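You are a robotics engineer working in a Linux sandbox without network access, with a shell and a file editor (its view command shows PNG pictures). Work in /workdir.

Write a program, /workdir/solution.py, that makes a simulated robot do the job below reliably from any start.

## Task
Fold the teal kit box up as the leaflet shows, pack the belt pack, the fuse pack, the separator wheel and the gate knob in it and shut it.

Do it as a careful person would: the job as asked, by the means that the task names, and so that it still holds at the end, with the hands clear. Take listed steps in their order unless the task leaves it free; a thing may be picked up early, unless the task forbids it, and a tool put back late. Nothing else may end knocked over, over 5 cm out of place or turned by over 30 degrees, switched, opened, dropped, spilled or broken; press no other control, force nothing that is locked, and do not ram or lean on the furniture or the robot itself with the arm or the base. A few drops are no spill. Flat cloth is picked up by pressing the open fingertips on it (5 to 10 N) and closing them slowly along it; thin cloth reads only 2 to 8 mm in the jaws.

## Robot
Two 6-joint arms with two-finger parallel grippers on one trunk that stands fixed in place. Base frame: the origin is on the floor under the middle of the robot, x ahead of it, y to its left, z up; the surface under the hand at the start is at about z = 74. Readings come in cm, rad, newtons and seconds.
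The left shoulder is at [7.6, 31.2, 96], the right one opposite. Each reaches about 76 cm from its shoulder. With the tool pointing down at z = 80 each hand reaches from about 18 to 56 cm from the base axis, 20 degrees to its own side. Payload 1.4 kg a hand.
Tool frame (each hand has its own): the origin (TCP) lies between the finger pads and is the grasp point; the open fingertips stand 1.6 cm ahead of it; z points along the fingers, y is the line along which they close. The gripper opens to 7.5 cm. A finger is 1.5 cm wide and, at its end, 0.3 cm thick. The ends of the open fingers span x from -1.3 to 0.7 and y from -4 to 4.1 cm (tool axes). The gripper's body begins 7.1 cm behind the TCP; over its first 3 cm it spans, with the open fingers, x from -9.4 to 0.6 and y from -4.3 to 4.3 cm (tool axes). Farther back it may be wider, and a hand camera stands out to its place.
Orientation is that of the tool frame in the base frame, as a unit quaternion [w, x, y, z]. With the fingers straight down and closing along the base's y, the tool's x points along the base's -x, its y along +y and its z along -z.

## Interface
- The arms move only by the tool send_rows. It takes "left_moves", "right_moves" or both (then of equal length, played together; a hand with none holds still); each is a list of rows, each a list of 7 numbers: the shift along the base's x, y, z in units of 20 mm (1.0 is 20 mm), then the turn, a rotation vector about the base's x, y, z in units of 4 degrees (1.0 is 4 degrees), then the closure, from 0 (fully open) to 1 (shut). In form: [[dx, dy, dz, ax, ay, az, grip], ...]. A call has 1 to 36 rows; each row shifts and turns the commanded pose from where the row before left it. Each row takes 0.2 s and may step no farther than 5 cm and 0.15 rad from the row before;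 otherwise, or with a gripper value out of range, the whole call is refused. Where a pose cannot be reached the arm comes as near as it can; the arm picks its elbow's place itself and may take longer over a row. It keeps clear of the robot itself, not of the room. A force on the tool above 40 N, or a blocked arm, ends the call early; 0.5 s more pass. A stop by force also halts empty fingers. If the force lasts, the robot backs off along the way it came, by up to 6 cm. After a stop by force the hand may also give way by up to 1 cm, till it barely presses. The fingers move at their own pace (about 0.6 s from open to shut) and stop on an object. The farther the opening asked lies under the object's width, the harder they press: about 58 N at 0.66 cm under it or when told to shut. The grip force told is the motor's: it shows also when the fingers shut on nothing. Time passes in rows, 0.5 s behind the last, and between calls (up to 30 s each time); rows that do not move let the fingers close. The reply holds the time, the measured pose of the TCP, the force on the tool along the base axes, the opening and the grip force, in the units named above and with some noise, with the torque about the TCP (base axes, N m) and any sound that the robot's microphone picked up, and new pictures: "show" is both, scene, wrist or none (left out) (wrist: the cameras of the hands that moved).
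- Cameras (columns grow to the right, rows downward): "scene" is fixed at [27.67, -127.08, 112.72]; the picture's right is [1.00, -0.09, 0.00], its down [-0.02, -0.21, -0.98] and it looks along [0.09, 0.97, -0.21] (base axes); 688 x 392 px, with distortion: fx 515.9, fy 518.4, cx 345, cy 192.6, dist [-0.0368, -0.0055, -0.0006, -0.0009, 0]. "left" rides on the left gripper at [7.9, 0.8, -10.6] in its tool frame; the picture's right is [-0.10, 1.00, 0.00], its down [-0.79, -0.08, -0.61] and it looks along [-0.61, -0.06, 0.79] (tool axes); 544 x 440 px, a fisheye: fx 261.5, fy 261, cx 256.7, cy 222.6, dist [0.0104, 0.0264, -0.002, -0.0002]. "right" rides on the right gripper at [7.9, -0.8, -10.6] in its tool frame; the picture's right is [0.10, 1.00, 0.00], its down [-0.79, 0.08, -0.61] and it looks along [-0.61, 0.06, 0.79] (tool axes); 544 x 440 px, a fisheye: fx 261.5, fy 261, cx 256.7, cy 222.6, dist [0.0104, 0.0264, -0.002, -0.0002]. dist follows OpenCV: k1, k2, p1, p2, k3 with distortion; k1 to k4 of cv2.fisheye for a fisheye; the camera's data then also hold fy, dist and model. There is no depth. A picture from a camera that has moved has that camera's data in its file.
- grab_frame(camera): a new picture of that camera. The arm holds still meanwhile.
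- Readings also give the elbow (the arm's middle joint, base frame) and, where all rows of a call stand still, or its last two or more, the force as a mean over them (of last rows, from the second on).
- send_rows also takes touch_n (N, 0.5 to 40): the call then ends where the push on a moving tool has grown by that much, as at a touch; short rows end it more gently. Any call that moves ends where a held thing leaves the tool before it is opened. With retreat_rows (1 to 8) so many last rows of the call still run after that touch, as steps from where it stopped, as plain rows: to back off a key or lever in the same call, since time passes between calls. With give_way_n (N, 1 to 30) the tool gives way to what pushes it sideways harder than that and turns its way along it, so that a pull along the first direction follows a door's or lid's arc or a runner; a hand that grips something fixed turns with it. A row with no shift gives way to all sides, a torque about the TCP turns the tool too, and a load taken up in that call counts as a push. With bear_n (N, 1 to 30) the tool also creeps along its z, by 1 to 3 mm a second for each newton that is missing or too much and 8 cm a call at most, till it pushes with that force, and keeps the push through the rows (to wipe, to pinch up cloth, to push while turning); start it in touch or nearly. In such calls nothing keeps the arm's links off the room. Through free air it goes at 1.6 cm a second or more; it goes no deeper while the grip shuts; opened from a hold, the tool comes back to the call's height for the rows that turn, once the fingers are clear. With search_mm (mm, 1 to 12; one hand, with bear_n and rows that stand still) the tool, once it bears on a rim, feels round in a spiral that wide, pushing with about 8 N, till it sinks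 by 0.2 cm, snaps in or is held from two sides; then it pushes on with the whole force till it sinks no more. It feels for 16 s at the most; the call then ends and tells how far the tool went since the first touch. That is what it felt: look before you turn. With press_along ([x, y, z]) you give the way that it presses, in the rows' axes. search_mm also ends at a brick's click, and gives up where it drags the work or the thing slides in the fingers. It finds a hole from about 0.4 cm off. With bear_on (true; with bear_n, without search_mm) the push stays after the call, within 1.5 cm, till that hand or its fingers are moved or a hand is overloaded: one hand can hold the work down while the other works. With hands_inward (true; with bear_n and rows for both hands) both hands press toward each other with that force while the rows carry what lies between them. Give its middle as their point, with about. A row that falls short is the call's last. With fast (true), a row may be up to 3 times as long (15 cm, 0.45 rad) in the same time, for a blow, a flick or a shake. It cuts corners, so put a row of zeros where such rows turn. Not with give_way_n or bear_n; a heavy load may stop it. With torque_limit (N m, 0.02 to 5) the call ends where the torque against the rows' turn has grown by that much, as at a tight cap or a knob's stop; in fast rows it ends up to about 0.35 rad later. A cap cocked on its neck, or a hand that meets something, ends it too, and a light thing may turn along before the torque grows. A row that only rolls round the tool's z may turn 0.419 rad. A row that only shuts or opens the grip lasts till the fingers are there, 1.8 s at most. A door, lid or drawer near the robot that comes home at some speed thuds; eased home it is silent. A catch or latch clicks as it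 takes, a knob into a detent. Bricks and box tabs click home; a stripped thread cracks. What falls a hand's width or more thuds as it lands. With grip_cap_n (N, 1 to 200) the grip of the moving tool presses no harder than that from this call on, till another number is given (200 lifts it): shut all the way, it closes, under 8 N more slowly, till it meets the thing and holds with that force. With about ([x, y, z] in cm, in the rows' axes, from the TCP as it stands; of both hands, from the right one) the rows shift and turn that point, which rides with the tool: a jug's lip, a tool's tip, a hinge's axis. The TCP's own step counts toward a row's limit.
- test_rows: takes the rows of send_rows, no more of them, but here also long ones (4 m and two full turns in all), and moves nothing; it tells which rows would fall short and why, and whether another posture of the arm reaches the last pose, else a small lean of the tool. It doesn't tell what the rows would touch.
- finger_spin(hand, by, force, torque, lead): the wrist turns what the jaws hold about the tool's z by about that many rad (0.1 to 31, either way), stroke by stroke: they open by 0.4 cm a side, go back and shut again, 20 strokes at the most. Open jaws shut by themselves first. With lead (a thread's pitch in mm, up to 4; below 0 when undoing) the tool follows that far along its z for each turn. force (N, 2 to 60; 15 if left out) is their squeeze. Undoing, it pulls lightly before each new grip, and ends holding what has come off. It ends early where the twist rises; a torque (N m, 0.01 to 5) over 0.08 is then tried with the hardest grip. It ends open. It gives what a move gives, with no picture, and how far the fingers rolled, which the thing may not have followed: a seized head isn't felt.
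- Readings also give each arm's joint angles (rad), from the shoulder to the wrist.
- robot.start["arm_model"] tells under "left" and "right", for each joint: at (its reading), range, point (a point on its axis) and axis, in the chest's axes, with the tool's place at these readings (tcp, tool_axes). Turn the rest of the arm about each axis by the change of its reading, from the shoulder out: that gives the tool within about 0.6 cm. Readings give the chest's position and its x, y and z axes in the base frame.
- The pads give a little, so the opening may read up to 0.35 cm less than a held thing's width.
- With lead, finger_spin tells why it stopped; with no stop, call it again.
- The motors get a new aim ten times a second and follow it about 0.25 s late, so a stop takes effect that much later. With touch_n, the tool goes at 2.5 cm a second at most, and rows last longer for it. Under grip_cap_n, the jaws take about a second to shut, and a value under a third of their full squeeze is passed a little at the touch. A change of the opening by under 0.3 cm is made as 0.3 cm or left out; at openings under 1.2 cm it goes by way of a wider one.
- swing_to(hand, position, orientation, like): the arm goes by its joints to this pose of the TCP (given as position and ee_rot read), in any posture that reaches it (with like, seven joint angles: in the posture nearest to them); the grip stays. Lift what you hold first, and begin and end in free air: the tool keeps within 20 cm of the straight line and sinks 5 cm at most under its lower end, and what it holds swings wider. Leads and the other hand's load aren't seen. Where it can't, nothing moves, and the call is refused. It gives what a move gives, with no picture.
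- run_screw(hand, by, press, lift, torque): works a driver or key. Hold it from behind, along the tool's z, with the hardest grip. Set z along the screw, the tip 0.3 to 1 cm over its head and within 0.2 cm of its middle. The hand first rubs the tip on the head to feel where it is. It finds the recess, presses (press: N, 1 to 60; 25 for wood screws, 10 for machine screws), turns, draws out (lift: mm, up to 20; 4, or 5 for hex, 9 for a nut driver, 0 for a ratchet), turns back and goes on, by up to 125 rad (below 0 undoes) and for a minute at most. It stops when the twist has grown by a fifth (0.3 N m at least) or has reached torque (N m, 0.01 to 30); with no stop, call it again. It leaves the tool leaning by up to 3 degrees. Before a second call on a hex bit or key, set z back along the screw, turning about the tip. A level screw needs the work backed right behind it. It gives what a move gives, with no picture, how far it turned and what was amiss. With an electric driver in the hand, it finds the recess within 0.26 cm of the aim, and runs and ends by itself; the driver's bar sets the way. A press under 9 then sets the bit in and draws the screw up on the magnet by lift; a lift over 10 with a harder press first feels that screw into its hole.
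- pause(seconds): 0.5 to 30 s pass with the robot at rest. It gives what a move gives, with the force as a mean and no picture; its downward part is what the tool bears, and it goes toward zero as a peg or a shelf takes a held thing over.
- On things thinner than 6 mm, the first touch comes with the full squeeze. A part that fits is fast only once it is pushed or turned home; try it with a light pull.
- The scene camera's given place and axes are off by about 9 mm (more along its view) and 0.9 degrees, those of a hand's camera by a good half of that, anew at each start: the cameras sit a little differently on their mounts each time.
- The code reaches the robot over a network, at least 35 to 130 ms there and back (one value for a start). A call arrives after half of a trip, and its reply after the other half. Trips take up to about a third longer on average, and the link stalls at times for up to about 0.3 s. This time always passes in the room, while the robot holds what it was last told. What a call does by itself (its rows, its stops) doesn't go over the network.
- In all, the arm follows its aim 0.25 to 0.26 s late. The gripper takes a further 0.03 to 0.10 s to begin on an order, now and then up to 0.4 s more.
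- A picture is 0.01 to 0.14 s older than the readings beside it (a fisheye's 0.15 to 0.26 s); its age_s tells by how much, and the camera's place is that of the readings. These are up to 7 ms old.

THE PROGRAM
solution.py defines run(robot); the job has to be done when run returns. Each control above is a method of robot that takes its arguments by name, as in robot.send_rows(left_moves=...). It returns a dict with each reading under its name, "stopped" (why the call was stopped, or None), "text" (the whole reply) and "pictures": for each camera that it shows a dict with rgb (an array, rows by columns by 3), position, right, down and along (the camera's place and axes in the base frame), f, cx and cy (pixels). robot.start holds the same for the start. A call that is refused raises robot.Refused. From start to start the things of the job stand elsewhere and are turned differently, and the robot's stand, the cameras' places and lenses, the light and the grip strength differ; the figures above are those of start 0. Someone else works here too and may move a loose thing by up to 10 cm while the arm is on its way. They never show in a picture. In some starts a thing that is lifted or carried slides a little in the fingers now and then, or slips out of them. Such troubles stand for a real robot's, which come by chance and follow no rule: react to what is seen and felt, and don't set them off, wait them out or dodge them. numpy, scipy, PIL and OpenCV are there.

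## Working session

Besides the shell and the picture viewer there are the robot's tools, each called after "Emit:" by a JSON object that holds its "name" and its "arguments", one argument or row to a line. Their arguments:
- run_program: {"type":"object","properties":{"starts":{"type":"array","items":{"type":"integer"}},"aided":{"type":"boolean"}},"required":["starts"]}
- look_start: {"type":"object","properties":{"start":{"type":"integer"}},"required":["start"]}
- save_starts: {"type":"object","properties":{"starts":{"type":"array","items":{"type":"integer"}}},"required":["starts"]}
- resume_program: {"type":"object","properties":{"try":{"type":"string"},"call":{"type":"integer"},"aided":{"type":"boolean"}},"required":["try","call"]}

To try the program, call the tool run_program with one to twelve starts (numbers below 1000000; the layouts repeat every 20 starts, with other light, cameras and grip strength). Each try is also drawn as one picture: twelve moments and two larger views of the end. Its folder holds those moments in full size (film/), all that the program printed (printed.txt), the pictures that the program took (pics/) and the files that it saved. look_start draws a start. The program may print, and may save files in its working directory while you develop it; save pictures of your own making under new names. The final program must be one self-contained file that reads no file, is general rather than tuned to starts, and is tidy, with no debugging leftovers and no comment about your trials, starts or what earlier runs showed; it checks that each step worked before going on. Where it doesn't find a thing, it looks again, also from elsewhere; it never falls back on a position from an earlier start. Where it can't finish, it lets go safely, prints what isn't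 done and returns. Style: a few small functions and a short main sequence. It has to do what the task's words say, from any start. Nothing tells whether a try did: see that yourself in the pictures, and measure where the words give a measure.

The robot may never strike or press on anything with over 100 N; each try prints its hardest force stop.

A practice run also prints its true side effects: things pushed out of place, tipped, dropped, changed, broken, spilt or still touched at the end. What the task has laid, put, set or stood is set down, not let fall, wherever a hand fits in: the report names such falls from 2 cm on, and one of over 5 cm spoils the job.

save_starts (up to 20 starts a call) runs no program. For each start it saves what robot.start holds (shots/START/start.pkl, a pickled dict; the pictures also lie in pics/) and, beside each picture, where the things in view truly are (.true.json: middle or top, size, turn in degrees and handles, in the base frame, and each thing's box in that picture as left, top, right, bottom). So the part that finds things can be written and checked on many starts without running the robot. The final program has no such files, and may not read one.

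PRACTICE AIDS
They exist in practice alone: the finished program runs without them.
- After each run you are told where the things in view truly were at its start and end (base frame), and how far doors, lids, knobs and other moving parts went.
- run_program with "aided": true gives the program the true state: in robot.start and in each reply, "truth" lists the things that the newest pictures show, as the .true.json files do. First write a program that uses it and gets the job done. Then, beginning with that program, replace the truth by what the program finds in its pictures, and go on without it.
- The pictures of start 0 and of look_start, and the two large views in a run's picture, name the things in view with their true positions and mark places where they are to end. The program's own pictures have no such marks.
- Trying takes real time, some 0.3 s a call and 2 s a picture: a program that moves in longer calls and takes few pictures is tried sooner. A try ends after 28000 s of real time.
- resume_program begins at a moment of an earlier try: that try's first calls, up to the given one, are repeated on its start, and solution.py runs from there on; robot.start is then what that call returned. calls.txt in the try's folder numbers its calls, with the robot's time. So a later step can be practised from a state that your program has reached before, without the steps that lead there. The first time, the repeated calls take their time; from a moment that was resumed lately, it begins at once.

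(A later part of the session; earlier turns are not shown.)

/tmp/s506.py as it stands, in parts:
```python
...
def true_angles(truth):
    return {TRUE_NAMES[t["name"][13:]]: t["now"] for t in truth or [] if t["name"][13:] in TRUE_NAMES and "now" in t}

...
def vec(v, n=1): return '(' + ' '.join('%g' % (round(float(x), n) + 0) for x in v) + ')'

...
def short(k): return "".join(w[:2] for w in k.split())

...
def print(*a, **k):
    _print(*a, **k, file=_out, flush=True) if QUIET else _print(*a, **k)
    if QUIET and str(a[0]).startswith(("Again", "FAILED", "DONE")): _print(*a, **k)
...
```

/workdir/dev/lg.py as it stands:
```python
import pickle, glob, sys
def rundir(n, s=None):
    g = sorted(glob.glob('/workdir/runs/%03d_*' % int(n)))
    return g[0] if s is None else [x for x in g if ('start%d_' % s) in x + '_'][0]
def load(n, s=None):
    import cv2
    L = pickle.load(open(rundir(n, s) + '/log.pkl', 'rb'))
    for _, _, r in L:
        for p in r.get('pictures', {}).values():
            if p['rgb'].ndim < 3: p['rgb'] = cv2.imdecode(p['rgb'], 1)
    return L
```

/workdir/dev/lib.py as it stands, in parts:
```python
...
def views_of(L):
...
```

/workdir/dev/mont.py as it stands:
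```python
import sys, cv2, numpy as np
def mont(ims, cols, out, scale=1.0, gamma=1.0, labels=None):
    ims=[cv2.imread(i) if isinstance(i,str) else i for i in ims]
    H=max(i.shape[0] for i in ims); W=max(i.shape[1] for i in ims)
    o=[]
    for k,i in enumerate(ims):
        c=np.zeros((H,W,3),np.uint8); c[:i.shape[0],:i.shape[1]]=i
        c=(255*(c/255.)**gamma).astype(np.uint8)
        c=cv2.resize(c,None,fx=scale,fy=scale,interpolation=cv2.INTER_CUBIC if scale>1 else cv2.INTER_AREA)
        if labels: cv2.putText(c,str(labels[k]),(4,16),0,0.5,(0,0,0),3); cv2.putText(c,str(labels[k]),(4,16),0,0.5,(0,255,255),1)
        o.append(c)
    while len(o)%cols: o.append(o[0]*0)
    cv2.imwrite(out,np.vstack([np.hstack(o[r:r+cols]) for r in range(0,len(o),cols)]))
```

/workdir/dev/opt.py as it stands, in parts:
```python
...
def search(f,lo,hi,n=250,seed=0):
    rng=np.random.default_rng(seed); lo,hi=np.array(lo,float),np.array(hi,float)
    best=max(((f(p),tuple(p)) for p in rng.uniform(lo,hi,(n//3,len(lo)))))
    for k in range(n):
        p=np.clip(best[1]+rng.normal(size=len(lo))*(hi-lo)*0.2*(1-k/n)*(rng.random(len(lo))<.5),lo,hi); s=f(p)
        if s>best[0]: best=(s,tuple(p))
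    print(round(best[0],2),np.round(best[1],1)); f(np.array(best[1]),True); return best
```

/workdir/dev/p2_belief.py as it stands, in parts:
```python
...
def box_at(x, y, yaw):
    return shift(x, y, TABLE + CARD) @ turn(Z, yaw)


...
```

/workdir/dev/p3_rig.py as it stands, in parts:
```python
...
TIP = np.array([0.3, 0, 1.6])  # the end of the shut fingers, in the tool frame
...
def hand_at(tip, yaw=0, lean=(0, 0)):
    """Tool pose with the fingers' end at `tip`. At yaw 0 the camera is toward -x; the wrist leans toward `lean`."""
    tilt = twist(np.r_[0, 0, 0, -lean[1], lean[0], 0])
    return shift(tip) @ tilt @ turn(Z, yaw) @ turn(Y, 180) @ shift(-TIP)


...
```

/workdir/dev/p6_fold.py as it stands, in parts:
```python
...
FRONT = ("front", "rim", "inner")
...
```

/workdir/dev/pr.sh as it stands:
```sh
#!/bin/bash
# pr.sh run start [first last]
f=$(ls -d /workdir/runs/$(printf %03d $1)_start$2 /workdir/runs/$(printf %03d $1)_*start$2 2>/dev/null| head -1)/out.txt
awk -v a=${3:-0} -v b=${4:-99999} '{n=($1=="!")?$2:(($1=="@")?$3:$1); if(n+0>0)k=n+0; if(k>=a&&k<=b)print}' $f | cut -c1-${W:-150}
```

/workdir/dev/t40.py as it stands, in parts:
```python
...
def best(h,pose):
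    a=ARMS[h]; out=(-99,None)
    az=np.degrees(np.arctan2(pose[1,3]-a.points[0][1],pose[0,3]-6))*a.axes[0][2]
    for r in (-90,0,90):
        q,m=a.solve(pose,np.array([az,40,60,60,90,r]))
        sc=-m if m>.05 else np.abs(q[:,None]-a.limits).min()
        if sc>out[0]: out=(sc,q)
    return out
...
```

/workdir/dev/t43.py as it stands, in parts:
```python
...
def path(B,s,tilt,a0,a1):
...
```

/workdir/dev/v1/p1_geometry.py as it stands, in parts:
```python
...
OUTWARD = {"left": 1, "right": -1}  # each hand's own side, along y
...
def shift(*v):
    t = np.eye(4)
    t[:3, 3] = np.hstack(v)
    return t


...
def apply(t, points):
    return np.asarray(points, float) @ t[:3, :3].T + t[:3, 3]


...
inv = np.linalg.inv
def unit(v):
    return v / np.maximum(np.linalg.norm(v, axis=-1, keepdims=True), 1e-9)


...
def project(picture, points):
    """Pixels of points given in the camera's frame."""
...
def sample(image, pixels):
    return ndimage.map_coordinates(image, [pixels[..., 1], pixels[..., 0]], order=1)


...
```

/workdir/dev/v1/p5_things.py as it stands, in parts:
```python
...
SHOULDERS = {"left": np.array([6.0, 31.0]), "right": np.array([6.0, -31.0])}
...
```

```bash
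cd /workdir/dev && for s in 45 51; do grep -n "" ../runs/078_start$s/out.txt | awk '/@ front_wall/{p=1} p' | cut -d: -f2- | grep -v "things\|grasp\|set \|released\|astride" | cut -c1-190 | head -70; echo; done; grep -B6 -A3 "nothing under\|was stopped" ../runs/078_start45/out.txt | cut -c1-220 | head -70
```

```text
@ front_wall 396
403 seat 0     r (-5.3 -7.6 5.7) off (-0.3 0.1 0.1) F (1 1 23) |  (36.8 -8.9 1 0)
409 seat 0     r (4.6 -7.5 5.6) off (-0.4 0.2 0) F (1 3 21) |  (36.8 -8.9 1 0)
416 seat 0     r (-5.5 -8 5.5) off (-0.5 0.1 -0.1) F (2 0 27) |  (36.8 -8.9 1 0)
423 seat 0     r (4.4 -7.9 5.3) off (-0.6 0.2 -0.3) F (1 1 29) |  (36.8 -8.9 1 0)
430 seat 0     r (-5.3 -7.2 5.5) off (-0.3 0.2 -0.1) F (0 0 21) |  (36.8 -8.9 1 0)
Again: there is nothing under the fingers.
441 seen     t 769 box (37.1 -8.8 0.7) true (36.8 -8.9 1) | ri 70/80 in 106/90 nefrea 90/83 fafrea 90/83 | 195/215 205/202 260/261
@ front_wall_ 442
448 seat 0     r (-5.3 -7.6 5.7) off (-0.3 0.1 0.1) F (2 1 20) |  (36.8 -8.9 1 0)
453 seat 0     r (4.6 -7.7 5.6) off (-0.4 0.1 0) F (3 2 20) | in=104 (36.8 -8.9 1 0)
460 seat 0     r (-5.5 -8 5.5) off (-0.5 0.2 -0.1) F (0 -1 27) |  (36.8 -8.9 1 0)
467 seat 0     r (4.3 -7.9 5.3) off (-0.7 0.3 -0.3) F (2 2 29) | in=101 (36.8 -9 1 0)
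Again: there is nothing under the fingers.
479 seen     t 837 box (37.1 -8.8 0.7) true (36.8 -9 1) | ri 72/80 in 101/90 nefrea 90/83 fafrea 90/82 | 195/213 208/203 263/260
@ front_wall__ 480
487 seat 0     r (-5.4 -7.6 5.7) off (-0.4 0.2 0.1) F (-1 -1 22) | ri=73 (36.8 -9 1 0)
493 seat 0     r (4.5 -7.4 5.5) off (-0.5 0.3 -0.1) F (2 1 21) | in=98 (36.8 -9 1 0)
500 seat 0     r (-5.6 -7.9 5.5) off (-0.6 0.3 -0.1) F (2 0 26) |  (36.8 -9 1 0)
507 seat 0     r (4.3 -7.8 5.3) off (-0.7 0.3 -0.3) F (-1 1 27) | ri=77 in=94 (36.8 -9 1 0)
513 seat 0     r (-5.3 -7.2 5.6) off (-0.3 0.2 0) F (2 2 19) | nefrea=94 fr=53 ri=48 in=73 (36.8 -9 1 0)
519 seat 0     r (4.6 -7.1 5.5) off (-0.4 0.3 -0.1) F (2 2 20) |  (36.8 -9 1 0)
525 seen     t 917 box (37.1 -8.8 0.6) true (36.8 -9 1) | fr 52/52 ri 49/45 in 64/68 nefrea 90/84 fafrea 90/84 | 194/216 190/192 308/304
@ front_wall___ 526
538 nudge      r (9.5 -7.5 3.4) off (-0.4 -0.5 -0.1) F (9 -1 -2) | nesi=87 nefrea=90 in=64 (36.7 -9.3 0 0)
543 nudge      r (-10.1 -7.2 3.8) off (-0.1 -0.2 0.3) F (-8 -2 4) | nesi=92 (36.8 -9.4 0 0)
549 over       r (-0.3 -5 6.5) off (-0.3 -0.2 0) F (1 -2 -3) | nesi=87 fr=85 (36.9 -9.4 0 0)
   ! 551 ['stopped in row 13 (right hand): the force on the tool passed its limit at 46 N (the readings are from after the stop); the commanded pose is now the m']
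Again: a move was stopped.
554 resync     r (-1.2 -21 10.6) off (-0.1 -0.1 -0.2) F (1 1 -2)
556 resync     l (-1.2 39 10.7) off (0 -0.1 -0.2) F (-1 0 -2)
559 seen     t 987 box (37.1 -9 -0.1) true (36.9 -9.1 0) | ri 43/47 in 64/60 nefrea 90/83 fafrea 88/84 | 214/211 185/183 303/301
@ front_wall____ 560
572 nudge      r (9.6 -7.5 3.2) off (-0.4 -0.5 -0.3) F (9 -1 -1) | fr=51 ri=43 (36.7 -9.3 -1 0)
577 nudge      r (-9.6 -7.3 3.6) off (0.3 -0.3 0.1) F (-5 -1 4) | nesi=92 (37.2 -9.4 1 0)
583 over       r (-0.1 -5 6.2) off (-0.1 -0.3 -0.3) F (1 -1 -4) | nesi=87 fr=84 (37.2 -9.5 1 0)
585 low        r (-0.7 -5.2 1.6) off (0.1 -0.1 0.3) F (-1 -1 4) | fr=88 ri=71 in=83 (37.2 -9.5 1 0)
   ! 591 ['stopped in row 3 (right hand): the held thing left the tool; the commanded pose is now the measured one']
593 pinch 0.94 r (-0.7 -7.4 2.6) off (0.1 -0.1 -0.2) F (2 0 -7) | in=110 (37.2 -9.5 1 2)
   ! 596 ['heard: click, click']
596 stroked 0.96 r (-0.8 -7.5 1.4) off (0 -0.2 0.2) F (0 -2 17) | ri=80 in=100 (37.2 -9.6 1 0)
602 resync     r (-1.5 -20.9 10.8) off (0 -0.1 0) F (3 0 1)
604 resync     l (-1.1 39.1 10.8) off (0.1 -0.1 0) F (-2 1 -1)
607 seen     t 1078 box (37.5 -9.2 0.4) true (37.2 -9.2 1) | fr 90/91 ri 80/80 in 100/90 nefrea 90/84 fafrea 88/84 | 228/220 188/182 273/282
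@ rolled 608
615 seat 2     r (-5.3 -7.5 5.5) off (-0.3 0.2 -0.1) F (-1 0 21) | ri=88 in=91 (37.2 -9.2 1 0)
621 seat 2     r (4.7 -7.5 5.4) off (-0.3 0.3 -0.2) F (-2 1 21) |  (37.2 -9.2 1 0)
627 seen     t 1111 box (37.4 -9 0.5) true (37.2 -9.2 1) | ri 90/80 nefrea 90/83 fafrea 88/83 | 192/201 195/191 259/259
@ front_wall_____ 628
633 wall 0.88  r (-0.8 -7.8 4.2) off (0 0 0) F (1 1 2)
638 hauled   t 1132 box (37.8 -4.2 0.5) true (37.6 -4.3 1) | ri 89/90 nefrea 90/90 fafrea 88/90 | 306/324 239/280
653 down       l (0.2 34.8 -0.2) off (0.2 0.2 0.2) F (1 0 13)
657 slid 0     l (0.1 33.5 -0.1) off (0.1 -0.1 0.2) F (-3 6 5)
659 edge       l (0.1 33.3 0.6) off (0.1 -0.2 -0.3) F (1 10 -3)
661 lifted     l (0.1 31.8 3.5) off (0.1 0 -0.1) F (1 10 3)
666 pinched 0.21 l (0.1 29.9 2.1) off (0.1 0 0) F (0 1 2) | fl=65 (37.6 -4.2 1 0)
676 bent       l (-0.1 -0.5 19.8) off (-0.1 0.1 0.1) F (-7 6 -1) | fl=-53 li=37 (37.6 -4.2 0 0)
690 seen     t 1240 box (38.3 -4 0.7) true (37.6 -4.3 1) | ba -0/40 li 17/14 fl -12/1 nesi 89/86 nebaea 90/91 fasi 91/94 | 190/187 227/230 246/276
@ back 691
696 wall 0.91  r (-0.8 -7.8 4.4) off (0 0 0.2) F (0 0 1)
701 hauled   t 1264 box (42.1 -12.9 21.2) true (41.8 -12.8 21) | fl -12/-8 nesi 89/90 fasi 91/91 | 212/261 246/276
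717 pinched 0.21 l (12.6 19 12.4) off (0 0.1 -0.2) F (-2 1 0) |  (41.8 -12.8 21 0)
720 bent       l (6 16.3 14.3) off (0 0.4 -0.4) F (2 -4 0) | fl=-22 fawi=159 li=21 (41.8 -12.6 20 0)
734 seen     t 1326 box (42.1 -12.3 20.1) true (41.8 -12.5 20) | ba 39/45 li 13/10 fl -21/-19 fawi 95/94 | 212/240 138/138 188/188
@ far_wing 735
749 pinched 0.21 l (-12.5 18.6 13.1) off (0.1 0.1 -0.1) F (0 2 -1) |  (41.8 -12.5 20 0)
752 bent       l (-6 16.2 14.4) off (0.1 0.3 -0.3) F (1 -3 -1) | newi=158 li=22 (41.8 -12.5 20 0)
766 seen     t 1392 box (42.1 -12.4 20.6) true (41.9 -12.6 21) | ba 43/39 li 17/17 newi 94/-12 | 182/195 136/136 186/188
@ near_wing 767
781 pinched 0.0 l (-12.5 19.6 12.4) off (0 0.2 0.1) F (0 -1 3) |  (41.8 -12.6 21 0)

@ front_wall 396
401 wall 0.89  r (-1 -7.8 4.2) off (-0.2 0.1 0) F (-3 -2 1)
406 hauled   t 679 box (38 -4.2 0.2) true (39.2 -3.7 0) | nefrea 90/90 fafrea 90/90 | 274/303 246/273
420 down       l (0 34.6 -0.2) off (0 0.1 0.1) F (-3 1 10)
423 slid -1    l (0 33.5 -0.2) off (0 -0.1 0.2) F (-3 6 5)
425 edge       l (0.1 33.2 0.6) off (0.1 -0.3 -0.2) F (2 12 -4)
427 lifted     l (0 31.5 3.6) off (0 -0.2 0.1) F (1 10 5)
432 pinched 0.23 l (-0.1 30 2.2) off (-0.1 0.1 0.2) F (-4 0 3) | ba=-0 fl=65 (39.2 -3.7 0 0)
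442 bent       l (0.1 -0.5 19.9) off (0.1 0.2 0.2) F (-1 3 1) | li=37 fl=-53 (39.2 -3.6 0 0)
456 seen     t 784 box (38.5 -4.1 0.3) true (39.3 -3.7 0) | ba -0/31 li 17/27 fl -9/1 nesi 89/86 nebaea 88/90 fasi 90/94 | 202/194 227/234 248/283
@ back 457
462 wall 0.89  r (-0.9 -7.8 4.3) off (-0.1 0.1 0.1) F (2 1 2)
467 hauled   t 807 box (41.9 -12.8 21.1) true (43 -12.2 21) | ri 87/90 ba 38/37 li 17/18 fl -9/-7 nesi 89/89 fasi 90/91 | 220/297 276/292
482 pinched 0.2 l (12.6 18.9 12.6) off (0 0 0.1) F (1 0 2) |  (43 -12.1 21 0)
485 bent       l (5.8 16.4 14.2) off (-0.2 0.5 -0.4) F (1 -3 3) | li=26 fawi=159 fl=-20 (43 -12 21 0)
499 seen     t 867 box (41.8 -12.3 20.3) true (43 -11.9 21) | ri 87/90 ba 38/41 li 16/15 fl -19/-16 fawi 95/94 | 268/282 136/137 185/186
@ far_wing 500
514 pinched 0.2 l (-12.6 18.6 12.8) off (0 0.1 -0.2) F (-1 4 1) |  (43 -11.9 21 0)
517 bent       l (-6.2 15.9 14.3) off (-0.1 0.1 -0.3) F (2 -4 1) | li=20 newi=157 fl=-27 (42.8 -11.8 21 0)
531 seen     t 930 box (41.7 -12.3 21.1) true (42.8 -11.9 21) | ri 87/90 ba 41/38 li 17/18 fl -19/-21 newi 94/-12 | 182/193 134/135 182/183
@ near_wing 532
547 pinched 0.0 l (-12.8 19.3 12.3) off (-0.3 0.1 -0.1) F (-1 0 2) |  (42.8 -11.8 21 0)
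Again: the fingers missed the card.
553 seen     t 969 box (41.9 -12.6 21.9) true (43.1 -12.2 22) | newi 94/54 | 125/193 143/139 192/188
@ near_wing_ 554
569 pinched 0.0 l (-11.7 16.5 14.1) off (-0.3 0 -0.2) F (0 2 1) |  (43.1 -12.2 22 0)
Again: the fingers missed the card.
575 seen     t 1004 box (42 -12.7 22.1) true (43.2 -12.3 22) | ba 39/42 li 17/13 fl -19/-18 newi 94/84 nebaea 88/87 | 254/333 138/137 187/185
@ near_wing__ 576
590 pinched 0.2 l (-9 16.1 14.6) off (0 0.1 -0.1) F (0 1 2) |  (43.2 -12.3 22 0)
592 bent       l (-6 16.6 14) off (-0.1 0.5 -0.5) F (-1 -2 2) | li=26 newi=158 fl=-24 (43.1 -12.3 23 0)
606 seen     t 1062 box (42 -13 23.4) true (43.2 -12.5 24) | ba 39/42 li 18/13 newi 95/-12 | 281/328 142/138 189/187
@ near_wing___ 607
621 pinched 0.0 l (-12.5 19.7 12.2) off (0 0.3 -0.1) F (-1 -1 1) |  (43.2 -12.5 24 0)
Again: the fingers missed the card.
627 seen     t 1101 box (42 -13 23.7) true (43.3 -12.6 24) | ba 38/41 li 18/14 newi 95/120 | 146/200 134/135 180/181
@ near_wing____ 628
633 wall 0.92  r (-0.7 -7.6 4.4) off (0.1 0.2 0.2) F (5 -1 3)
638 hauled   t 1123 box (37.9 -4.7 1.8) true (39 -4.3 2) | ba 38/41 newi 95/120 | 228/298 249/347
653 pinched 0.2 l (-0.3 22.6 17.2) off (-0.3 0.1 -0.5) F (5 3 0) | fl=-25 (39 -4.2 2 0)
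655 bent       l (0 26.2 10.4) off (0 0.5 0.2) F (-1 6 2) | li=21 fl=97 (39 -4.1 2 0)
669 seen     t 1177 box (38.4 -4.6 2.2) true (39.1 -4.1 2) | ba 38/18 li 17/19 fl 53/48 nesi 89/86 newi 95/94 fasi 90/93 | 269/292 232/232 352/374
@ flap 670
679 pushed     l (-0.5 3.8 11.9) off (-0.5 -0.4 0.4) F (-1 2 3) | li=36 ba=90 (39.1 -4.1 2 0)
687 seen     t 1226 box (38.3 -4.5 2.4) true (39.1 -4.1 2) | ba 90/40 li 18/22 fl 53/50 nesi 89/86 nebaea 90/90 fasi 90/94 | 177/188 203/217 315/351
@ back 688
@ belt 708
@ fuse 728
@ sepa 747
@ gate 766
775 pushed     l (-0.4 2.9 10.7) off (-0.4 -0.1 0) F (-5 7 1) | li=46 (39.1 -4.3 3 0)
778 down       l (-0.3 1.6 9) off (-0.3 0 0.2) F (-4 4 3) | li=59 (39.3 -5.2 3 0)
781 touch      r (-0.3 -3.9 11.6) off (-0.3 -0.2 0.5) F (-1 0 3) | li=62 fl=60 (39.3 -5.2 3 0)
785 corner     l (-0.4 9.9 -0.2) off (-0.4 0.3 0.1) F (1 1 14) r (-0.3 -6.2 11.4) off (-0.3 -0.2 0.4) F (-1 -2 2) |  (39.3 -5.2 3 0)
788 in         r (-0.4 -2.2 10.6) off (-0.4 -0.8 -0.2) F (0 -4 1) | li=73 ba=86 fl=87 (39.2 -3.8 2 0)
791 in         r (-0.4 -2 10.9) off (-0.4 -0.6 0) F (2 -3 2) | fl=92 (39.2 -3.8 2 0)
794 in         r (-0.4 -1.9 10.9) off (-0.4 -0.4 0) F (4 -4 2) | fl=96 (39.2 -3.8 2 0)
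797 in         r (-0.4 -1.7 10.9) off (-0.4 -0.2 0) F (-1 -5 0) | fl=102 (39.2 -3.8 2 0)
800 tucked     r (-0.4 -2.8 7.7) off (-0.4 0 0.1) F (0 -3 3) | li=85 fl=96 (39.2 -3.6 2 0)
804 home       r (0 -3.1 5.7) off (0 -0.1 0.1) F (0 1 4) | li=92 fl=88 (39.2 -3.7 2 0)
813 seen     t 1439 box (39 -4 2) true (39.2 -3.7 2) | ba 88/87 li 92/103 fl 88/90 nesi 89/85 nebaea 90/85 fasi 90/96 | 191/182 152/207 261/292
@ lid 814
DONE

357 seen     t 624 box (37.1 -8.8 0.6) true (36.8 -8.8 1) | fr 90/90 ri 70/89 in 108/90 nesi 88/89 nefrea 90/84 fasi 91/92 fafrea 90/84 | 238/250 195/221 280/291
@ rolled 358
365 seat 0     r (-5.2 -7.7 5.7) off (-0.2 0 0.1) F (0 1 23) |  (36.8 -8.8 1 0)
370 seat 0     r (4.6 -7.6 5.6) off (-0.4 0.2 0) F (1 1 22) |  (36.8 -8.8 1 0)
376 seat 0     r (-5.4 -8 5.6) off (-0.4 0.1 0) F (0 0 28) | in=107 (36.8 -8.9 1 0)
383 seat 0     r (4.4 -8 5.4) off (-0.6 0.2 -0.2) F (1 2 27) |  (36.8 -8.9 1 0)
Again: there is nothing under the fingers.
395 seen     t 691 box (37.1 -8.8 0.7) true (36.8 -8.9 1) | ri 70/80 in 107/90 nefrea 90/83 fafrea 90/83 | 193/204 196/189 260/255
@ front_wall 396
403 seat 0     r (-5.3 -7.6 5.7) off (-0.3 0.1 0.1) F (1 1 23) |  (36.8 -8.9 1 0)
409 seat 0     r (4.6 -7.5 5.6) off (-0.4 0.2 0) F (1 3 21) |  (36.8 -8.9 1 0)
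416 seat 0     r (-5.5 -8 5.5) off (-0.5 0.1 -0.1) F (2 0 27) |  (36.8 -8.9 1 0)
423 seat 0     r (4.4 -7.9 5.3) off (-0.6 0.2 -0.3) F (1 1 29) |  (36.8 -8.9 1 0)
430 seat 0     r (-5.3 -7.2 5.5) off (-0.3 0.2 -0.1) F (0 0 21) |  (36.8 -8.9 1 0)
Again: there is nothing under the fingers.
441 seen     t 769 box (37.1 -8.8 0.7) true (36.8 -8.9 1) | ri 70/80 in 106/90 nefrea 90/83 fafrea 90/83 | 195/215 205/202 260/261
@ front_wall_ 442
448 seat 0     r (-5.3 -7.6 5.7) off (-0.3 0.1 0.1) F (2 1 20) |  (36.8 -8.9 1 0)
453 seat 0     r (4.6 -7.7 5.6) off (-0.4 0.1 0) F (3 2 20) | in=104 (36.8 -8.9 1 0)
460 seat 0     r (-5.5 -8 5.5) off (-0.5 0.2 -0.1) F (0 -1 27) |  (36.8 -8.9 1 0)
467 seat 0     r (4.3 -7.9 5.3) off (-0.7 0.3 -0.3) F (2 2 29) | in=101 (36.8 -9 1 0)
Again: there is nothing under the fingers.
479 seen     t 837 box (37.1 -8.8 0.7) true (36.8 -9 1) | ri 72/80 in 101/90 nefrea 90/83 fafrea 90/82 | 195/213 208/203 263/260
@ front_wall__ 480
487 seat 0     r (-5.4 -7.6 5.7) off (-0.4 0.2 0.1) F (-1 -1 22) | ri=73 (36.8 -9 1 0)
--
525 seen     t 917 box (37.1 -8.8 0.6) true (36.8 -9 1) | fr 52/52 ri 49/45 in 64/68 nefrea 90/84 fafrea 90/84 | 194/216 190/192 308/304
@ front_wall___ 526
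538 nudge      r (9.5 -7.5 3.4) off (-0.4 -0.5 -0.1) F (9 -1 -2) | nesi=87 nefrea=90 in=64 (36.7 -9.3 0 0)
543 nudge      r (-10.1 -7.2 3.8) off (-0.1 -0.2 0.3) F (-8 -2 4) | nesi=92 (36.8 -9.4 0 0)
549 over       r (-0.3 -5 6.5) off (-0.3 -0.2 0) F (1 -2 -3) | nesi=87 fr=85 (36.9 -9.4 0 0)
   ! 551 ['stopped in row 13 (right hand): the force on the tool passed its limit at 46 N (the readings are from after the stop); the commanded pose is now the m']
Again: a move was stopped.
554 resync     r (-1.2 -21 10.6) off (-0.1 -0.1 -0.2) F (1 1 -2)
556 resync     l (-1.2 39 10.7) off (0 -0.1 -0.2) F (-1 0 -2)
559 seen     t 987 box (37.1 -9 -0.1) true (36.9 -9.1 0) | ri 43/47 in 64/60 nefrea 90/83 fafrea 88/84 | 214/211 185/183 303/301
```

```bash
cd /workdir/dev && W=200 ./pr.sh 78 45 305 358; for d in ../runs/07[45]_* ../runs/078_*; do echo $(basename $d) $(grep -h "stroked\|pinch \|released   r\| low " $d/out.txt | head -4 | sed 's/ r (/(/; s/off.*F/F/; s/([0-9. -]*)$//; s/  */ /g' | cut -d' ' -f2- | tr '\n' ';') $(grep -c " seat " $d/out.txt); done | cut -c1-330
```

```text
308 nudge      r (9.4 -7.2 3.2) off (-0.5 -0.2 -0.3) F (9 -1 -1) | fafrea=88 fasi=92 (36.5 -8.9 0 0)
313 nudge      r (-10.2 -7.1 3.5) off (-0.3 -0.1 0) F (-7 -1 6) | nesi=92 (36.7 -9 1 0)
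320 down       r (-0.1 -20.6 -0.2) off (-0.1 0 0.1) F (-3 0 11)
324 slid 0     r (-0.1 -19.4 -0.2) off (-0.1 0.1 0.2) F (-3 -8 6)
326 edge       r (0 -19.3 0.9) off (0 0.3 -0.1) F (4 -11 -2)
328 lifted     r (0 -17.1 4.6) off (0 0.2 0) F (0 -10 3)
332 up         r (-0.3 -7.9 9.1) off (-0.3 0.6 0.1) F (-1 -3 0) | nesi=87 fr=76 ri=28 in=11 (36.7 -9.1 1 0)
334 over       r (-0.3 -3.4 6) off (-0.3 0.5 0.3) F (0 0 5) | fr=90 ri=69 in=18 (36.8 -9.1 1 0)
336 low        r (-0.8 -5.1 1.5) off (0 0 0.2) F (1 -2 6) | nesi=90 ri=97 in=54 (36.8 -9.1 1 0)
   ! 341 ['stopped in row 4 (right hand): the held thing left the tool; the commanded pose is now the measured one']
343 pinch 0.91 r (-0.6 -7.4 2.6) off (0.2 0 -0.2) F (5 3 -6) | ri=70 in=110 (36.8 -9.1 1 1)
346 stroked 0.86 r (-1.1 -7.6 1.7) off (-0.3 -0.2 0.5) F (0 0 30) |  (36.8 -9.2 1 0)
349 released   r (-0.6 -6.3 7.8) off (0.2 0 -0.2) F (1 1 -2) |  (36.8 -9.2 1 0)
352 resync     r (-1.3 -21.3 10.7) off (0 -0.2 -0.2) F (0 1 -2)
354 resync     l (-0.5 38.8 10.8) off (0.1 -0.1 -0.1) F (-3 -1 0)
357 seen     t 624 box (37.1 -8.8 0.6) true (36.8 -8.8 1) | fr 90/90 ri 70/89 in 108/90 nesi 88/89 nefrea 90/84 fasi 91/92 fafrea 90/84 | 238/250 195/221 280/291
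@ rolled 358
074_start49 0
075_start39 low (-0.7 -5 1.7) F (0 -2 6) | nesi=90 in=53 ri=97 ;pinch 0.86(-0.7 -7.4 2.4) F (0 0 -10) | in=110 ri=70 ;stroked 0.94(-0.8 -7.5 1.4) F (-2 -1 20) | in=101 ri=80 ;released (-0.7 -6.3 7.8) F (1 0 -4) | ; 2
075_start43 low (-0.8 -4.9 1.7) F (1 -2 7) | ri=97 in=53 ;pinch 0.85(-0.6 -7.5 2.4) F (1 3 -11) | ri=68 in=112 ;stroked 0.92(-0.8 -7.6 1.4) F (2 0 17) | ri=80 in=100 ;released (-0.5 -6.3 7.8) F (-2 1 -2) | ; 2
075_start48 low (-0.6 -5.1 1.7) F (2 -1 8) | ri=97 in=53 ;pinch 0.85(-0.7 -7.4 2.6) F (4 2 -6) | ri=70 in=110 ;stroked 0.95(-0.8 -7.5 1.3) F (-2 -1 17) | ri=81 in=99 ;released (-0.6 -6.3 7.8) F (1 1 -2) | ; 2
075_start50 low (-0.8 -5.1 1.8) F (3 -1 7) | in=54 ri=97 ;pinch 0.97(-0.6 -7.3 2.4) F (2 1 -3) | in=109 ri=69 ;stroked 1.01(-0.7 -7.3 1.1) F (0 0 13) | ;released (-0.5 -6.2 7.6) F (0 0 -3) | ; 20
075_start52 low (-0.6 -5 1.6) F (1 -1 6) | ri=97 in=54 nesi=90 ;pinch 0.92(-0.6 -7.3 2.6) F (4 2 -6) | ri=70 in=110 ;stroked 0.94(-0.8 -7.5 1.2) F (0 1 13) | ri=81 in=100 ;released (-0.5 -6.3 7.8) F (0 0 -2) | ; 2
075_start58 low (-0.9 -5.2 1.6) F (1 0 6) | ri=97 nefrea=90 in=55 nesi=90 ;pinch 0.98(-0.7 -7.3 2.8) F (2 1 0) | ri=69 in=109 ;stroked 0.95(-0.8 -7.5 1.2) F (-1 0 13) | ri=80 in=100 ;released (-0.6 -6.2 7.6) F (0 0 -3) | ; 2
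075_start61 low (-0.7 -5.2 1.8) F (0 -2 8) | ri=97 in=51 ;pinch 0.86(-0.6 -7.4 2.7) F (5 2 -4) | ri=78 in=102 ;stroked 0.95(-0.7 -7.6 1.2) F (-2 0 16) | ri=81 in=99 ;released (-0.6 -6.3 7.5) F (1 0 -2) | ; 2
075_start69 low (-0.3 -5 1.2) F (-1 0 6) | in=55 ri=98 ;pinch 0.86(-0.5 -7.7 2.4) F (5 3 -12) | in=115 ri=65 ba=3 ;stroked 0.9(-0.6 -7.7 1.3) F (-1 -1 13) | in=108 ri=72 ba=0 ;released (-0.6 -6.3 7.8) F (0 0 -2) | ; 2
078_start24 0
078_start42 low (-0.6 -4.9 1.6) F (1 0 7) | nesi=90 in=52 ri=98 ;pinch 0.92(-0.6 -7.3 2.5) F (4 1 -7) | in=109 ri=71 ;stroked 0.94(-0.8 -7.6 1.1) F (-2 -1 13) | in=100 ri=81 ;released (-0.6 -6.3 7.7) F (1 0 -3) | ; 2
078_start45 low (-0.8 -5.1 1.5) F (1 -2 6) | nesi=90 ri=97 in=54 ;pinch 0.91(-0.6 -7.4 2.6) F (5 3 -6) | ri=70 in=110 ;stroked 0.86(-1.1 -7.6 1.7) F (0 0 30) | ;released (-0.6 -6.3 7.8) F (1 1 -2) | ; 21
078_start51 low (-0.7 -5 1.9) F (1 0 6) | ri=97 in=52 ;pinch 0.86(-0.8 -7.5 2.7) F (-3 0 -10) | ba=3 ri=71 in=109 ;stroked 0.92(-0.9 -7.6 1.5) F (0 0 19) | ri=80 in=100 ;released (-0.6 -6.2 7.7) F (0 0 -3) | ; 2
```

```bash
cd /workdir/dev && cat > t48.py <<'EOF'
exec(open('lib.py').read())
ims=[];lab=[]
for s,a,b in (45,342,366),(42,0,0):
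    L=load(78,s); V=views_of(L)
    if s==42:
        import re
        t=open(rundir(78,42)+'/out.txt').read(); a=int(re.search(r'(\d+) pinch ',t)[1])-1; b=a+24
    for v in V:
        if a<=v.i<=b:
            ims.append(v.picture['rgb'][:330,60:500,::-1]); lab.append(f"{s} {v.i} {v.hand} "+" ".join("%s=%.1f"%(short(k),x) for k,x in true_angles(v.truth).items() if k in FRONT))
print(lab)
mont(ims,4,'/tmp/a.png',1.0,0.7,lab)
EOF
python3 t48.py
```

```text
['45 344 left in=109.7 fr=90.0 ri=70.3', '45 347 left in=108.7 fr=90.0 ri=71.5', '45 350 left ri=69.5 in=108.7 fr=89.8', '45 357 right ri=69.6 in=108.4 fr=89.8', '45 361 right ri=69.6 in=108.4 fr=89.8', '45 366 right ri=70.2 in=107.8 fr=89.7', '42 352 left in=109.2 fr=90.0 ri=70.9', '42 355 left fr=90.2 in=99.5 ri=80.9', '42 358 left ri=80.5 in=98.6 fr=89.6', '42 365 right ri=80.5 in=98.6 fr=89.6', '42 369 right ri=80.5 in=98.6 fr=89.6', '42 373 right ri=85.7 in=93.6 fr=89.5']
```

View /tmp/a.png

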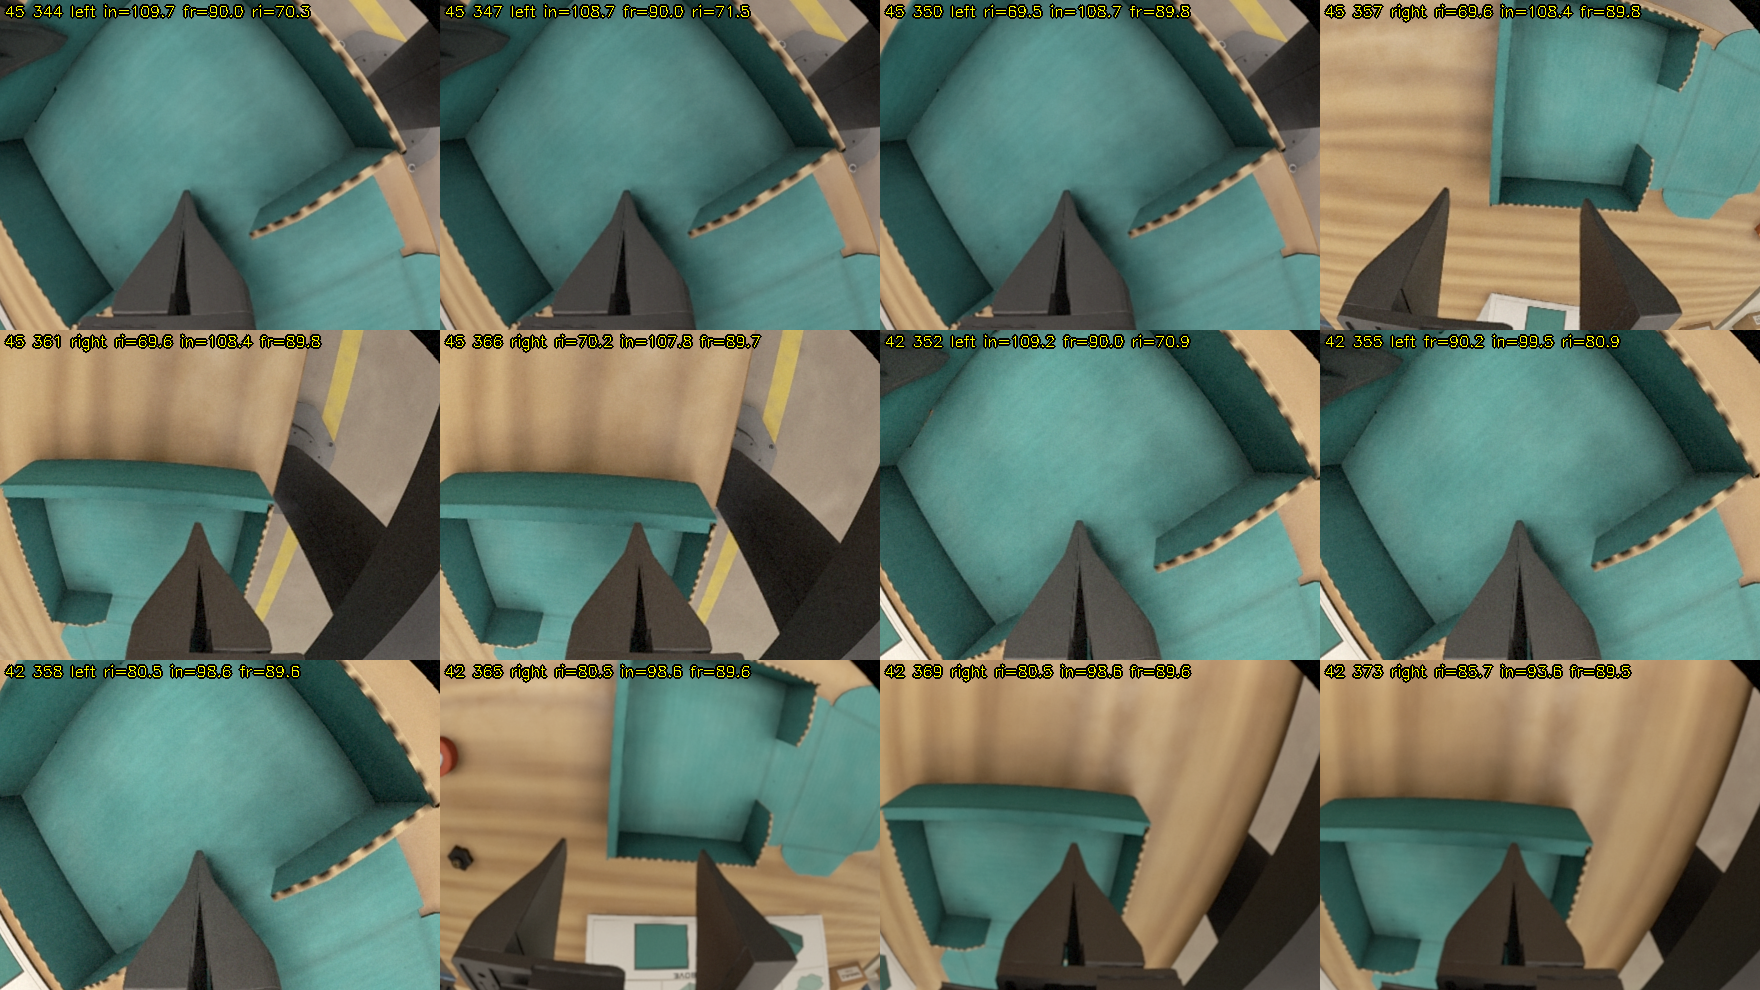

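```bash
cd /workdir/dev && cat > t49.py <<'EOF'
import pickle,glob,re,os,numpy as np
for d in sorted(glob.glob('../runs/07[0-9]_*')):
    if not os.path.exists(d+'/log.pkl'): continue
    L=pickle.load(open(d+'/log.pkl','rb'))
    for i,(n,kw,r) in enumerate(L):
        if kw.get('grip_cap_n')==10:
            seq=[(L[j][2]) for j in range(i-3,i+3) if L[j][0]=='send_rows']
            print(os.path.basename(d),i,' | '.join("w%.2f f%.0f Fz%.0f z%.1f%s"%(x['right_grip_width'],x['right_finger_force'],x['right_force'][2],x['right_position'][2],' CLICK' if 'click' in x['text'] else '') for x in seq))
EOF
python3 t49.py
```

```text
072_start36 355 w0.86 f52 Fz-11 z78.3 | w0.86 f53 Fz-10 z78.4 | w0.94 f14 Fz-1 z78.5 | w0.94 f14 Fz18 z77.4
072_start37 399 w0.84 f47 Fz-10 z78.2 | w0.87 f46 Fz-11 z78.3 | w0.93 f14 Fz-6 z78.4 | w0.93 f10 Fz15 z77.2 CLICK
072_start41 333 w0.96 f8 Fz-4 z78.3 | w0.96 f8 Fz-7 z78.4 | w0.96 f8 Fz-6 z78.4 | w0.96 f6 Fz10 z77.1
072_start46 337 w0.91 f6 Fz-4 z78.2 | w0.91 f6 Fz-6 z78.2 | w0.91 f7 Fz-5 z78.2 | w0.96 f8 Fz12 z76.6 CLICK
072_start47 370 w1.40 f0 Fz-3 z77.7 | w0.92 f6 Fz-8 z78.1 | w0.86 f37 Fz-7 z78.1 | w0.86 f36 Fz29 z77.3
072_start47 550 w1.40 f6 Fz-4 z77.9 | w0.94 f9 Fz-9 z78.3 | w0.94 f9 Fz-7 z78.3 | w0.96 f9 Fz15 z77.0 CLICK
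072_start55 372 w1.41 f2 Fz-4 z77.8 | w0.93 f18 Fz-4 z78.4 | w0.91 f12 Fz-3 z78.4 | w0.95 f11 Fz16 z76.9 CLICK
075_start39 357 w0.86 f40 Fz-9 z78.3 | w0.86 f40 Fz-10 z78.3 | w0.92 f12 Fz-2 z78.3 | w0.94 f13 Fz20 z77.3 CLICK
075_start43 346 w0.85 f45 Fz-9 z78.2 | w0.85 f46 Fz-11 z78.4 | w0.92 f14 Fz-1 z78.5 | w0.92 f12 Fz17 z77.3 CLICK
075_start48 351 w0.85 f51 Fz-5 z78.2 | w0.85 f51 Fz-6 z78.2 | w0.90 f14 Fz-0 z78.2 | w0.95 f11 Fz17 z76.9 CLICK
075_start50 334 w1.40 f0 Fz-1 z77.9 | w0.97 f9 Fz-3 z78.1 | w0.97 f9 Fz-3 z78.1 | w1.01 f10 Fz13 z76.8
075_start50 516 w0.99 f6 Fz-3 z78.3 | w0.97 f6 Fz-4 z78.4 | w0.97 f6 Fz-4 z78.4 | w0.88 f29 Fz31 z77.5 CLICK
075_start52 346 w0.92 f7 Fz-1 z78.3 | w0.92 f7 Fz-6 z78.4 | w0.92 f7 Fz-7 z78.5 | w0.94 f9 Fz13 z77.1 CLICK
075_start58 365 w1.37 f0 Fz-0 z77.8 | w0.98 f8 Fz-0 z78.3 | w0.98 f8 Fz-1 z78.3 | w0.95 f11 Fz13 z76.8 CLICK
075_start61 388 w0.86 f53 Fz-2 z78.4 | w0.86 f53 Fz-4 z78.5 | w0.92 f14 Fz-0 z78.5 | w0.95 f11 Fz16 z77.0 CLICK
075_start69 370 w0.84 f50 Fz-10 z77.8 | w0.86 f50 Fz-12 z78.0 | w0.92 f13 Fz-1 z78.2 | w0.90 f13 Fz13 z76.9
078_start42 353 w1.38 f0 Fz-4 z77.9 | w0.92 f8 Fz-7 z78.3 | w0.92 f8 Fz-5 z78.3 | w0.94 f9 Fz13 z76.9 CLICK
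078_start45 345 w1.40 f0 Fz-1 z78.1 | w0.91 f6 Fz-6 z78.4 | w0.86 f36 Fz-6 z78.4 | w0.86 f36 Fz30 z77.5
078_start45 595 w0.94 f6 Fz-6 z78.3 | w0.94 f5 Fz-7 z78.4 | w0.91 f10 Fz-6 z78.4 | w0.96 f13 Fz17 z77.2 CLICK
078_start51 363 w0.86 f50 Fz-3 z78.2 | w0.86 f50 Fz-10 z78.5 | w0.92 f13 Fz-1 z78.5 | w0.92 f13 Fz19 z77.3 CLICK
```

```bash
cd /workdir/dev && cat > t50.py <<'EOF'
exec(open('t47.py').read().split("res=[]")[0])
for point,height,yaw in ((7,-2),20,80),((7,-2),20,70),((7,0),20,80),((6,0),22,80),((8,0),20,90),((6,0),18,80),((6,2),20,80):
  print(point,height,yaw)
  for place in (42,-13,22),(40,-12,18),(43,-14,26):
    Bx=box_at(*place); row=[]
    for further in 0,4,8:
        hand='right'
        target = apply(Bx, (point[0], point[1] + further * OUTWARD[hand], 0))
        way = target[:2] - SHOULDERS[hand]
        lean = -np.interp(np.linalg.norm(way) + height + further, (46, 78), (0, 35)) * unit(way)
        above = hand_at(target, yaw-4 * further * OUTWARD[hand], lean) @ shift(-3, 0, -height - further)
        above=shift(max(0, 32 - above[0, 3]), 0, 0) @ above
        m,q=best('right',above); C=inv(Bx)@above@mount
        r=[sample(room,project(pic,apply(inv(C),p))) for p in (W,F,T)]
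        row.append("m%3.0f W%3.0f F%.2f eye %s tip %s"%(m,r[0].min(),(r[1]>5).mean(),vec(C[:3,3],0),vec(apply(inv(Bx)@above,TIP),0)))
    print("   ",*row,sep=' | ')
EOF
python3 t50.py
```

```text
(7, -2) 20 80
    | m 41 W 15 F0.82 eye (-7 -7 29) tip (1 0 19) | m 45 W  0 F1.00 eye (-10 -10 32) tip (-3 -2 22) | m 32 W  0 F0.89 eye (-14 -12 35) tip (-8 -5 23)
    | m 39 W  4 F0.87 eye (-6 -8 29) tip (1 0 19) | m 40 W  0 F1.00 eye (-9 -11 32) tip (-3 -3 22) | m 34 W  0 F0.88 eye (-12 -14 35) tip (-7 -6 24)
    | m 43 W 24 F0.79 eye (-8 -5 29) tip (1 1 19) | m 47 W  0 F1.00 eye (-11 -8 32) tip (-3 -2 21) | m 31 W  0 F0.91 eye (-15 -10 34) tip (-8 -4 23)
(7, -2) 20 70
    | m 40 W  2 F0.77 eye (-8 -6 29) tip (1 0 19) | m 43 W  0 F1.00 eye (-11 -10 32) tip (-3 -3 22) | m 42 W  0 F0.95 eye (-15 -12 34) tip (-7 -5 24)
    | m 38 W  9 F0.79 eye (-7 -8 29) tip (1 -1 19) | m 39 W  0 F1.00 eye (-10 -11 32) tip (-2 -4 22) | m 39 W  0 F0.93 eye (-13 -14 35) tip (-7 -6 24)
    | m 41 W  0 F0.74 eye (-9 -5 28) tip (1 1 19) | m 45 W  0 F1.00 eye (-12 -8 31) tip (-3 -2 22) | m 41 W  0 F0.97 eye (-15 -10 34) tip (-7 -4 23)
(7, 0) 20 80
    | m 41 W 15 F0.73 eye (-7 -5 29) tip (1 2 19) | m 44 W  0 F1.00 eye (-10 -8 32) tip (-3 -1 22) | m 35 W  0 F0.92 eye (-14 -11 35) tip (-8 -3 24)
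    | m 39 W  5 F0.76 eye (-6 -6 29) tip (1 1 19) | m 40 W  0 F1.00 eye (-9 -10 32) tip (-3 -2 22) | m 37 W  0 F0.90 eye (-12 -12 35) tip (-7 -5 24)
    | m 42 W 26 F0.71 eye (-8 -4 29) tip (1 3 19) | m 46 W  0 F1.00 eye (-11 -7 32) tip (-3 0 21) | m 34 W  0 F0.94 eye (-15 -9 34) tip (-8 -2 23)
(6, 0) 22 80
    | m 40 W  0 F0.77 eye (-10 -5 30) tip (-2 2 21) | m 41 W  0 F1.00 eye (-13 -8 33) tip (-6 -1 23) | m 36 W  0 F0.92 eye (-16 -10 36) tip (-10 -3 25)
    | m 38 W  0 F0.79 eye (-8 -7 31) tip (-1 1 21) | m 38 W  0 F1.00 eye (-11 -10 34) tip (-5 -2 24) | m 36 W  0 F0.90 eye (-14 -13 37) tip (-9 -5 26)
    | m 41 W 12 F0.75 eye (-10 -4 30) tip (-2 3 21) | m 43 W  0 F1.00 eye (-14 -7 33) tip (-6 0 23) | m 35 W  0 F0.93 eye (-17 -8 35) tip (-10 -2 25)
(8, 0) 20 90
    | m 44 W  0 F0.77 eye (-6 -6 29) tip (1 2 19) | m 43 W  0 F1.00 eye (-9 -8 32) tip (-3 -1 21) | m 25 W  0 F0.88 eye (-13 -10 35) tip (-8 -4 23)
    | m 42 W  0 F0.82 eye (-5 -7 29) tip (1 2 19) | m 44 W  0 F0.99 eye (-8 -10 32) tip (-3 -2 22) | m 27 W  0 F0.88 eye (-11 -12 35) tip (-7 -5 24)
    | m 45 W  4 F0.73 eye (-7 -4 29) tip (1 3 19) | m 42 W  0 F1.00 eye (-10 -7 32) tip (-3 0 21) | m 24 W  0 F0.90 eye (-14 -8 34) tip (-8 -2 23)
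(6, 0) 18 80
    | m 39 W 10 F0.74 eye (-6 -5 28) tip (1 2 18) | m 42 W  0 F1.00 eye (-9 -8 31) tip (-2 -1 20) | m 34 W  0 F0.91 eye (-12 -11 34) tip (-6 -4 23)
    | m 37 W  8 F0.75 eye (-5 -6 28) tip (2 2 18) | m 39 W  0 F1.00 eye (-7 -10 31) tip (-2 -2 21) | m 36 W  0 F0.90 eye (-10 -12 35) tip (-6 -5 23)
    | m 40 W 14 F0.72 eye (-7 -4 28) tip (1 3 17) | m 44 W  0 F1.00 eye (-9 -7 31) tip (-2 0 20) | m 33 W  0 F0.93 eye (-13 -9 34) tip (-7 -3 22)
(6, 2) 20 80
    | m 40 W 10 F0.67 eye (-8 -4 29) tip (0 4 19) | m 42 W  0 F1.00 eye (-11 -7 32) tip (-4 1 22) | m 37 W  0 F0.94 eye (-14 -9 35) tip (-8 -2 24)
    | m 38 W  1 F0.67 eye (-7 -5 29) tip (0 3 19) | m 39 W  0 F1.00 eye (-9 -9 32) tip (-3 0 22) | m 37 W  0 F0.93 eye (-12 -11 36) tip (-8 -3 25)
    | m 40 W 24 F0.66 eye (-8 -3 29) tip (0 4 19) | m 43 W  0 F1.00 eye (-11 -6 32) tip (-4 2 22) | m 36 W  0 F0.97 eye (-15 -8 35) tip (-8 -1 24)
```

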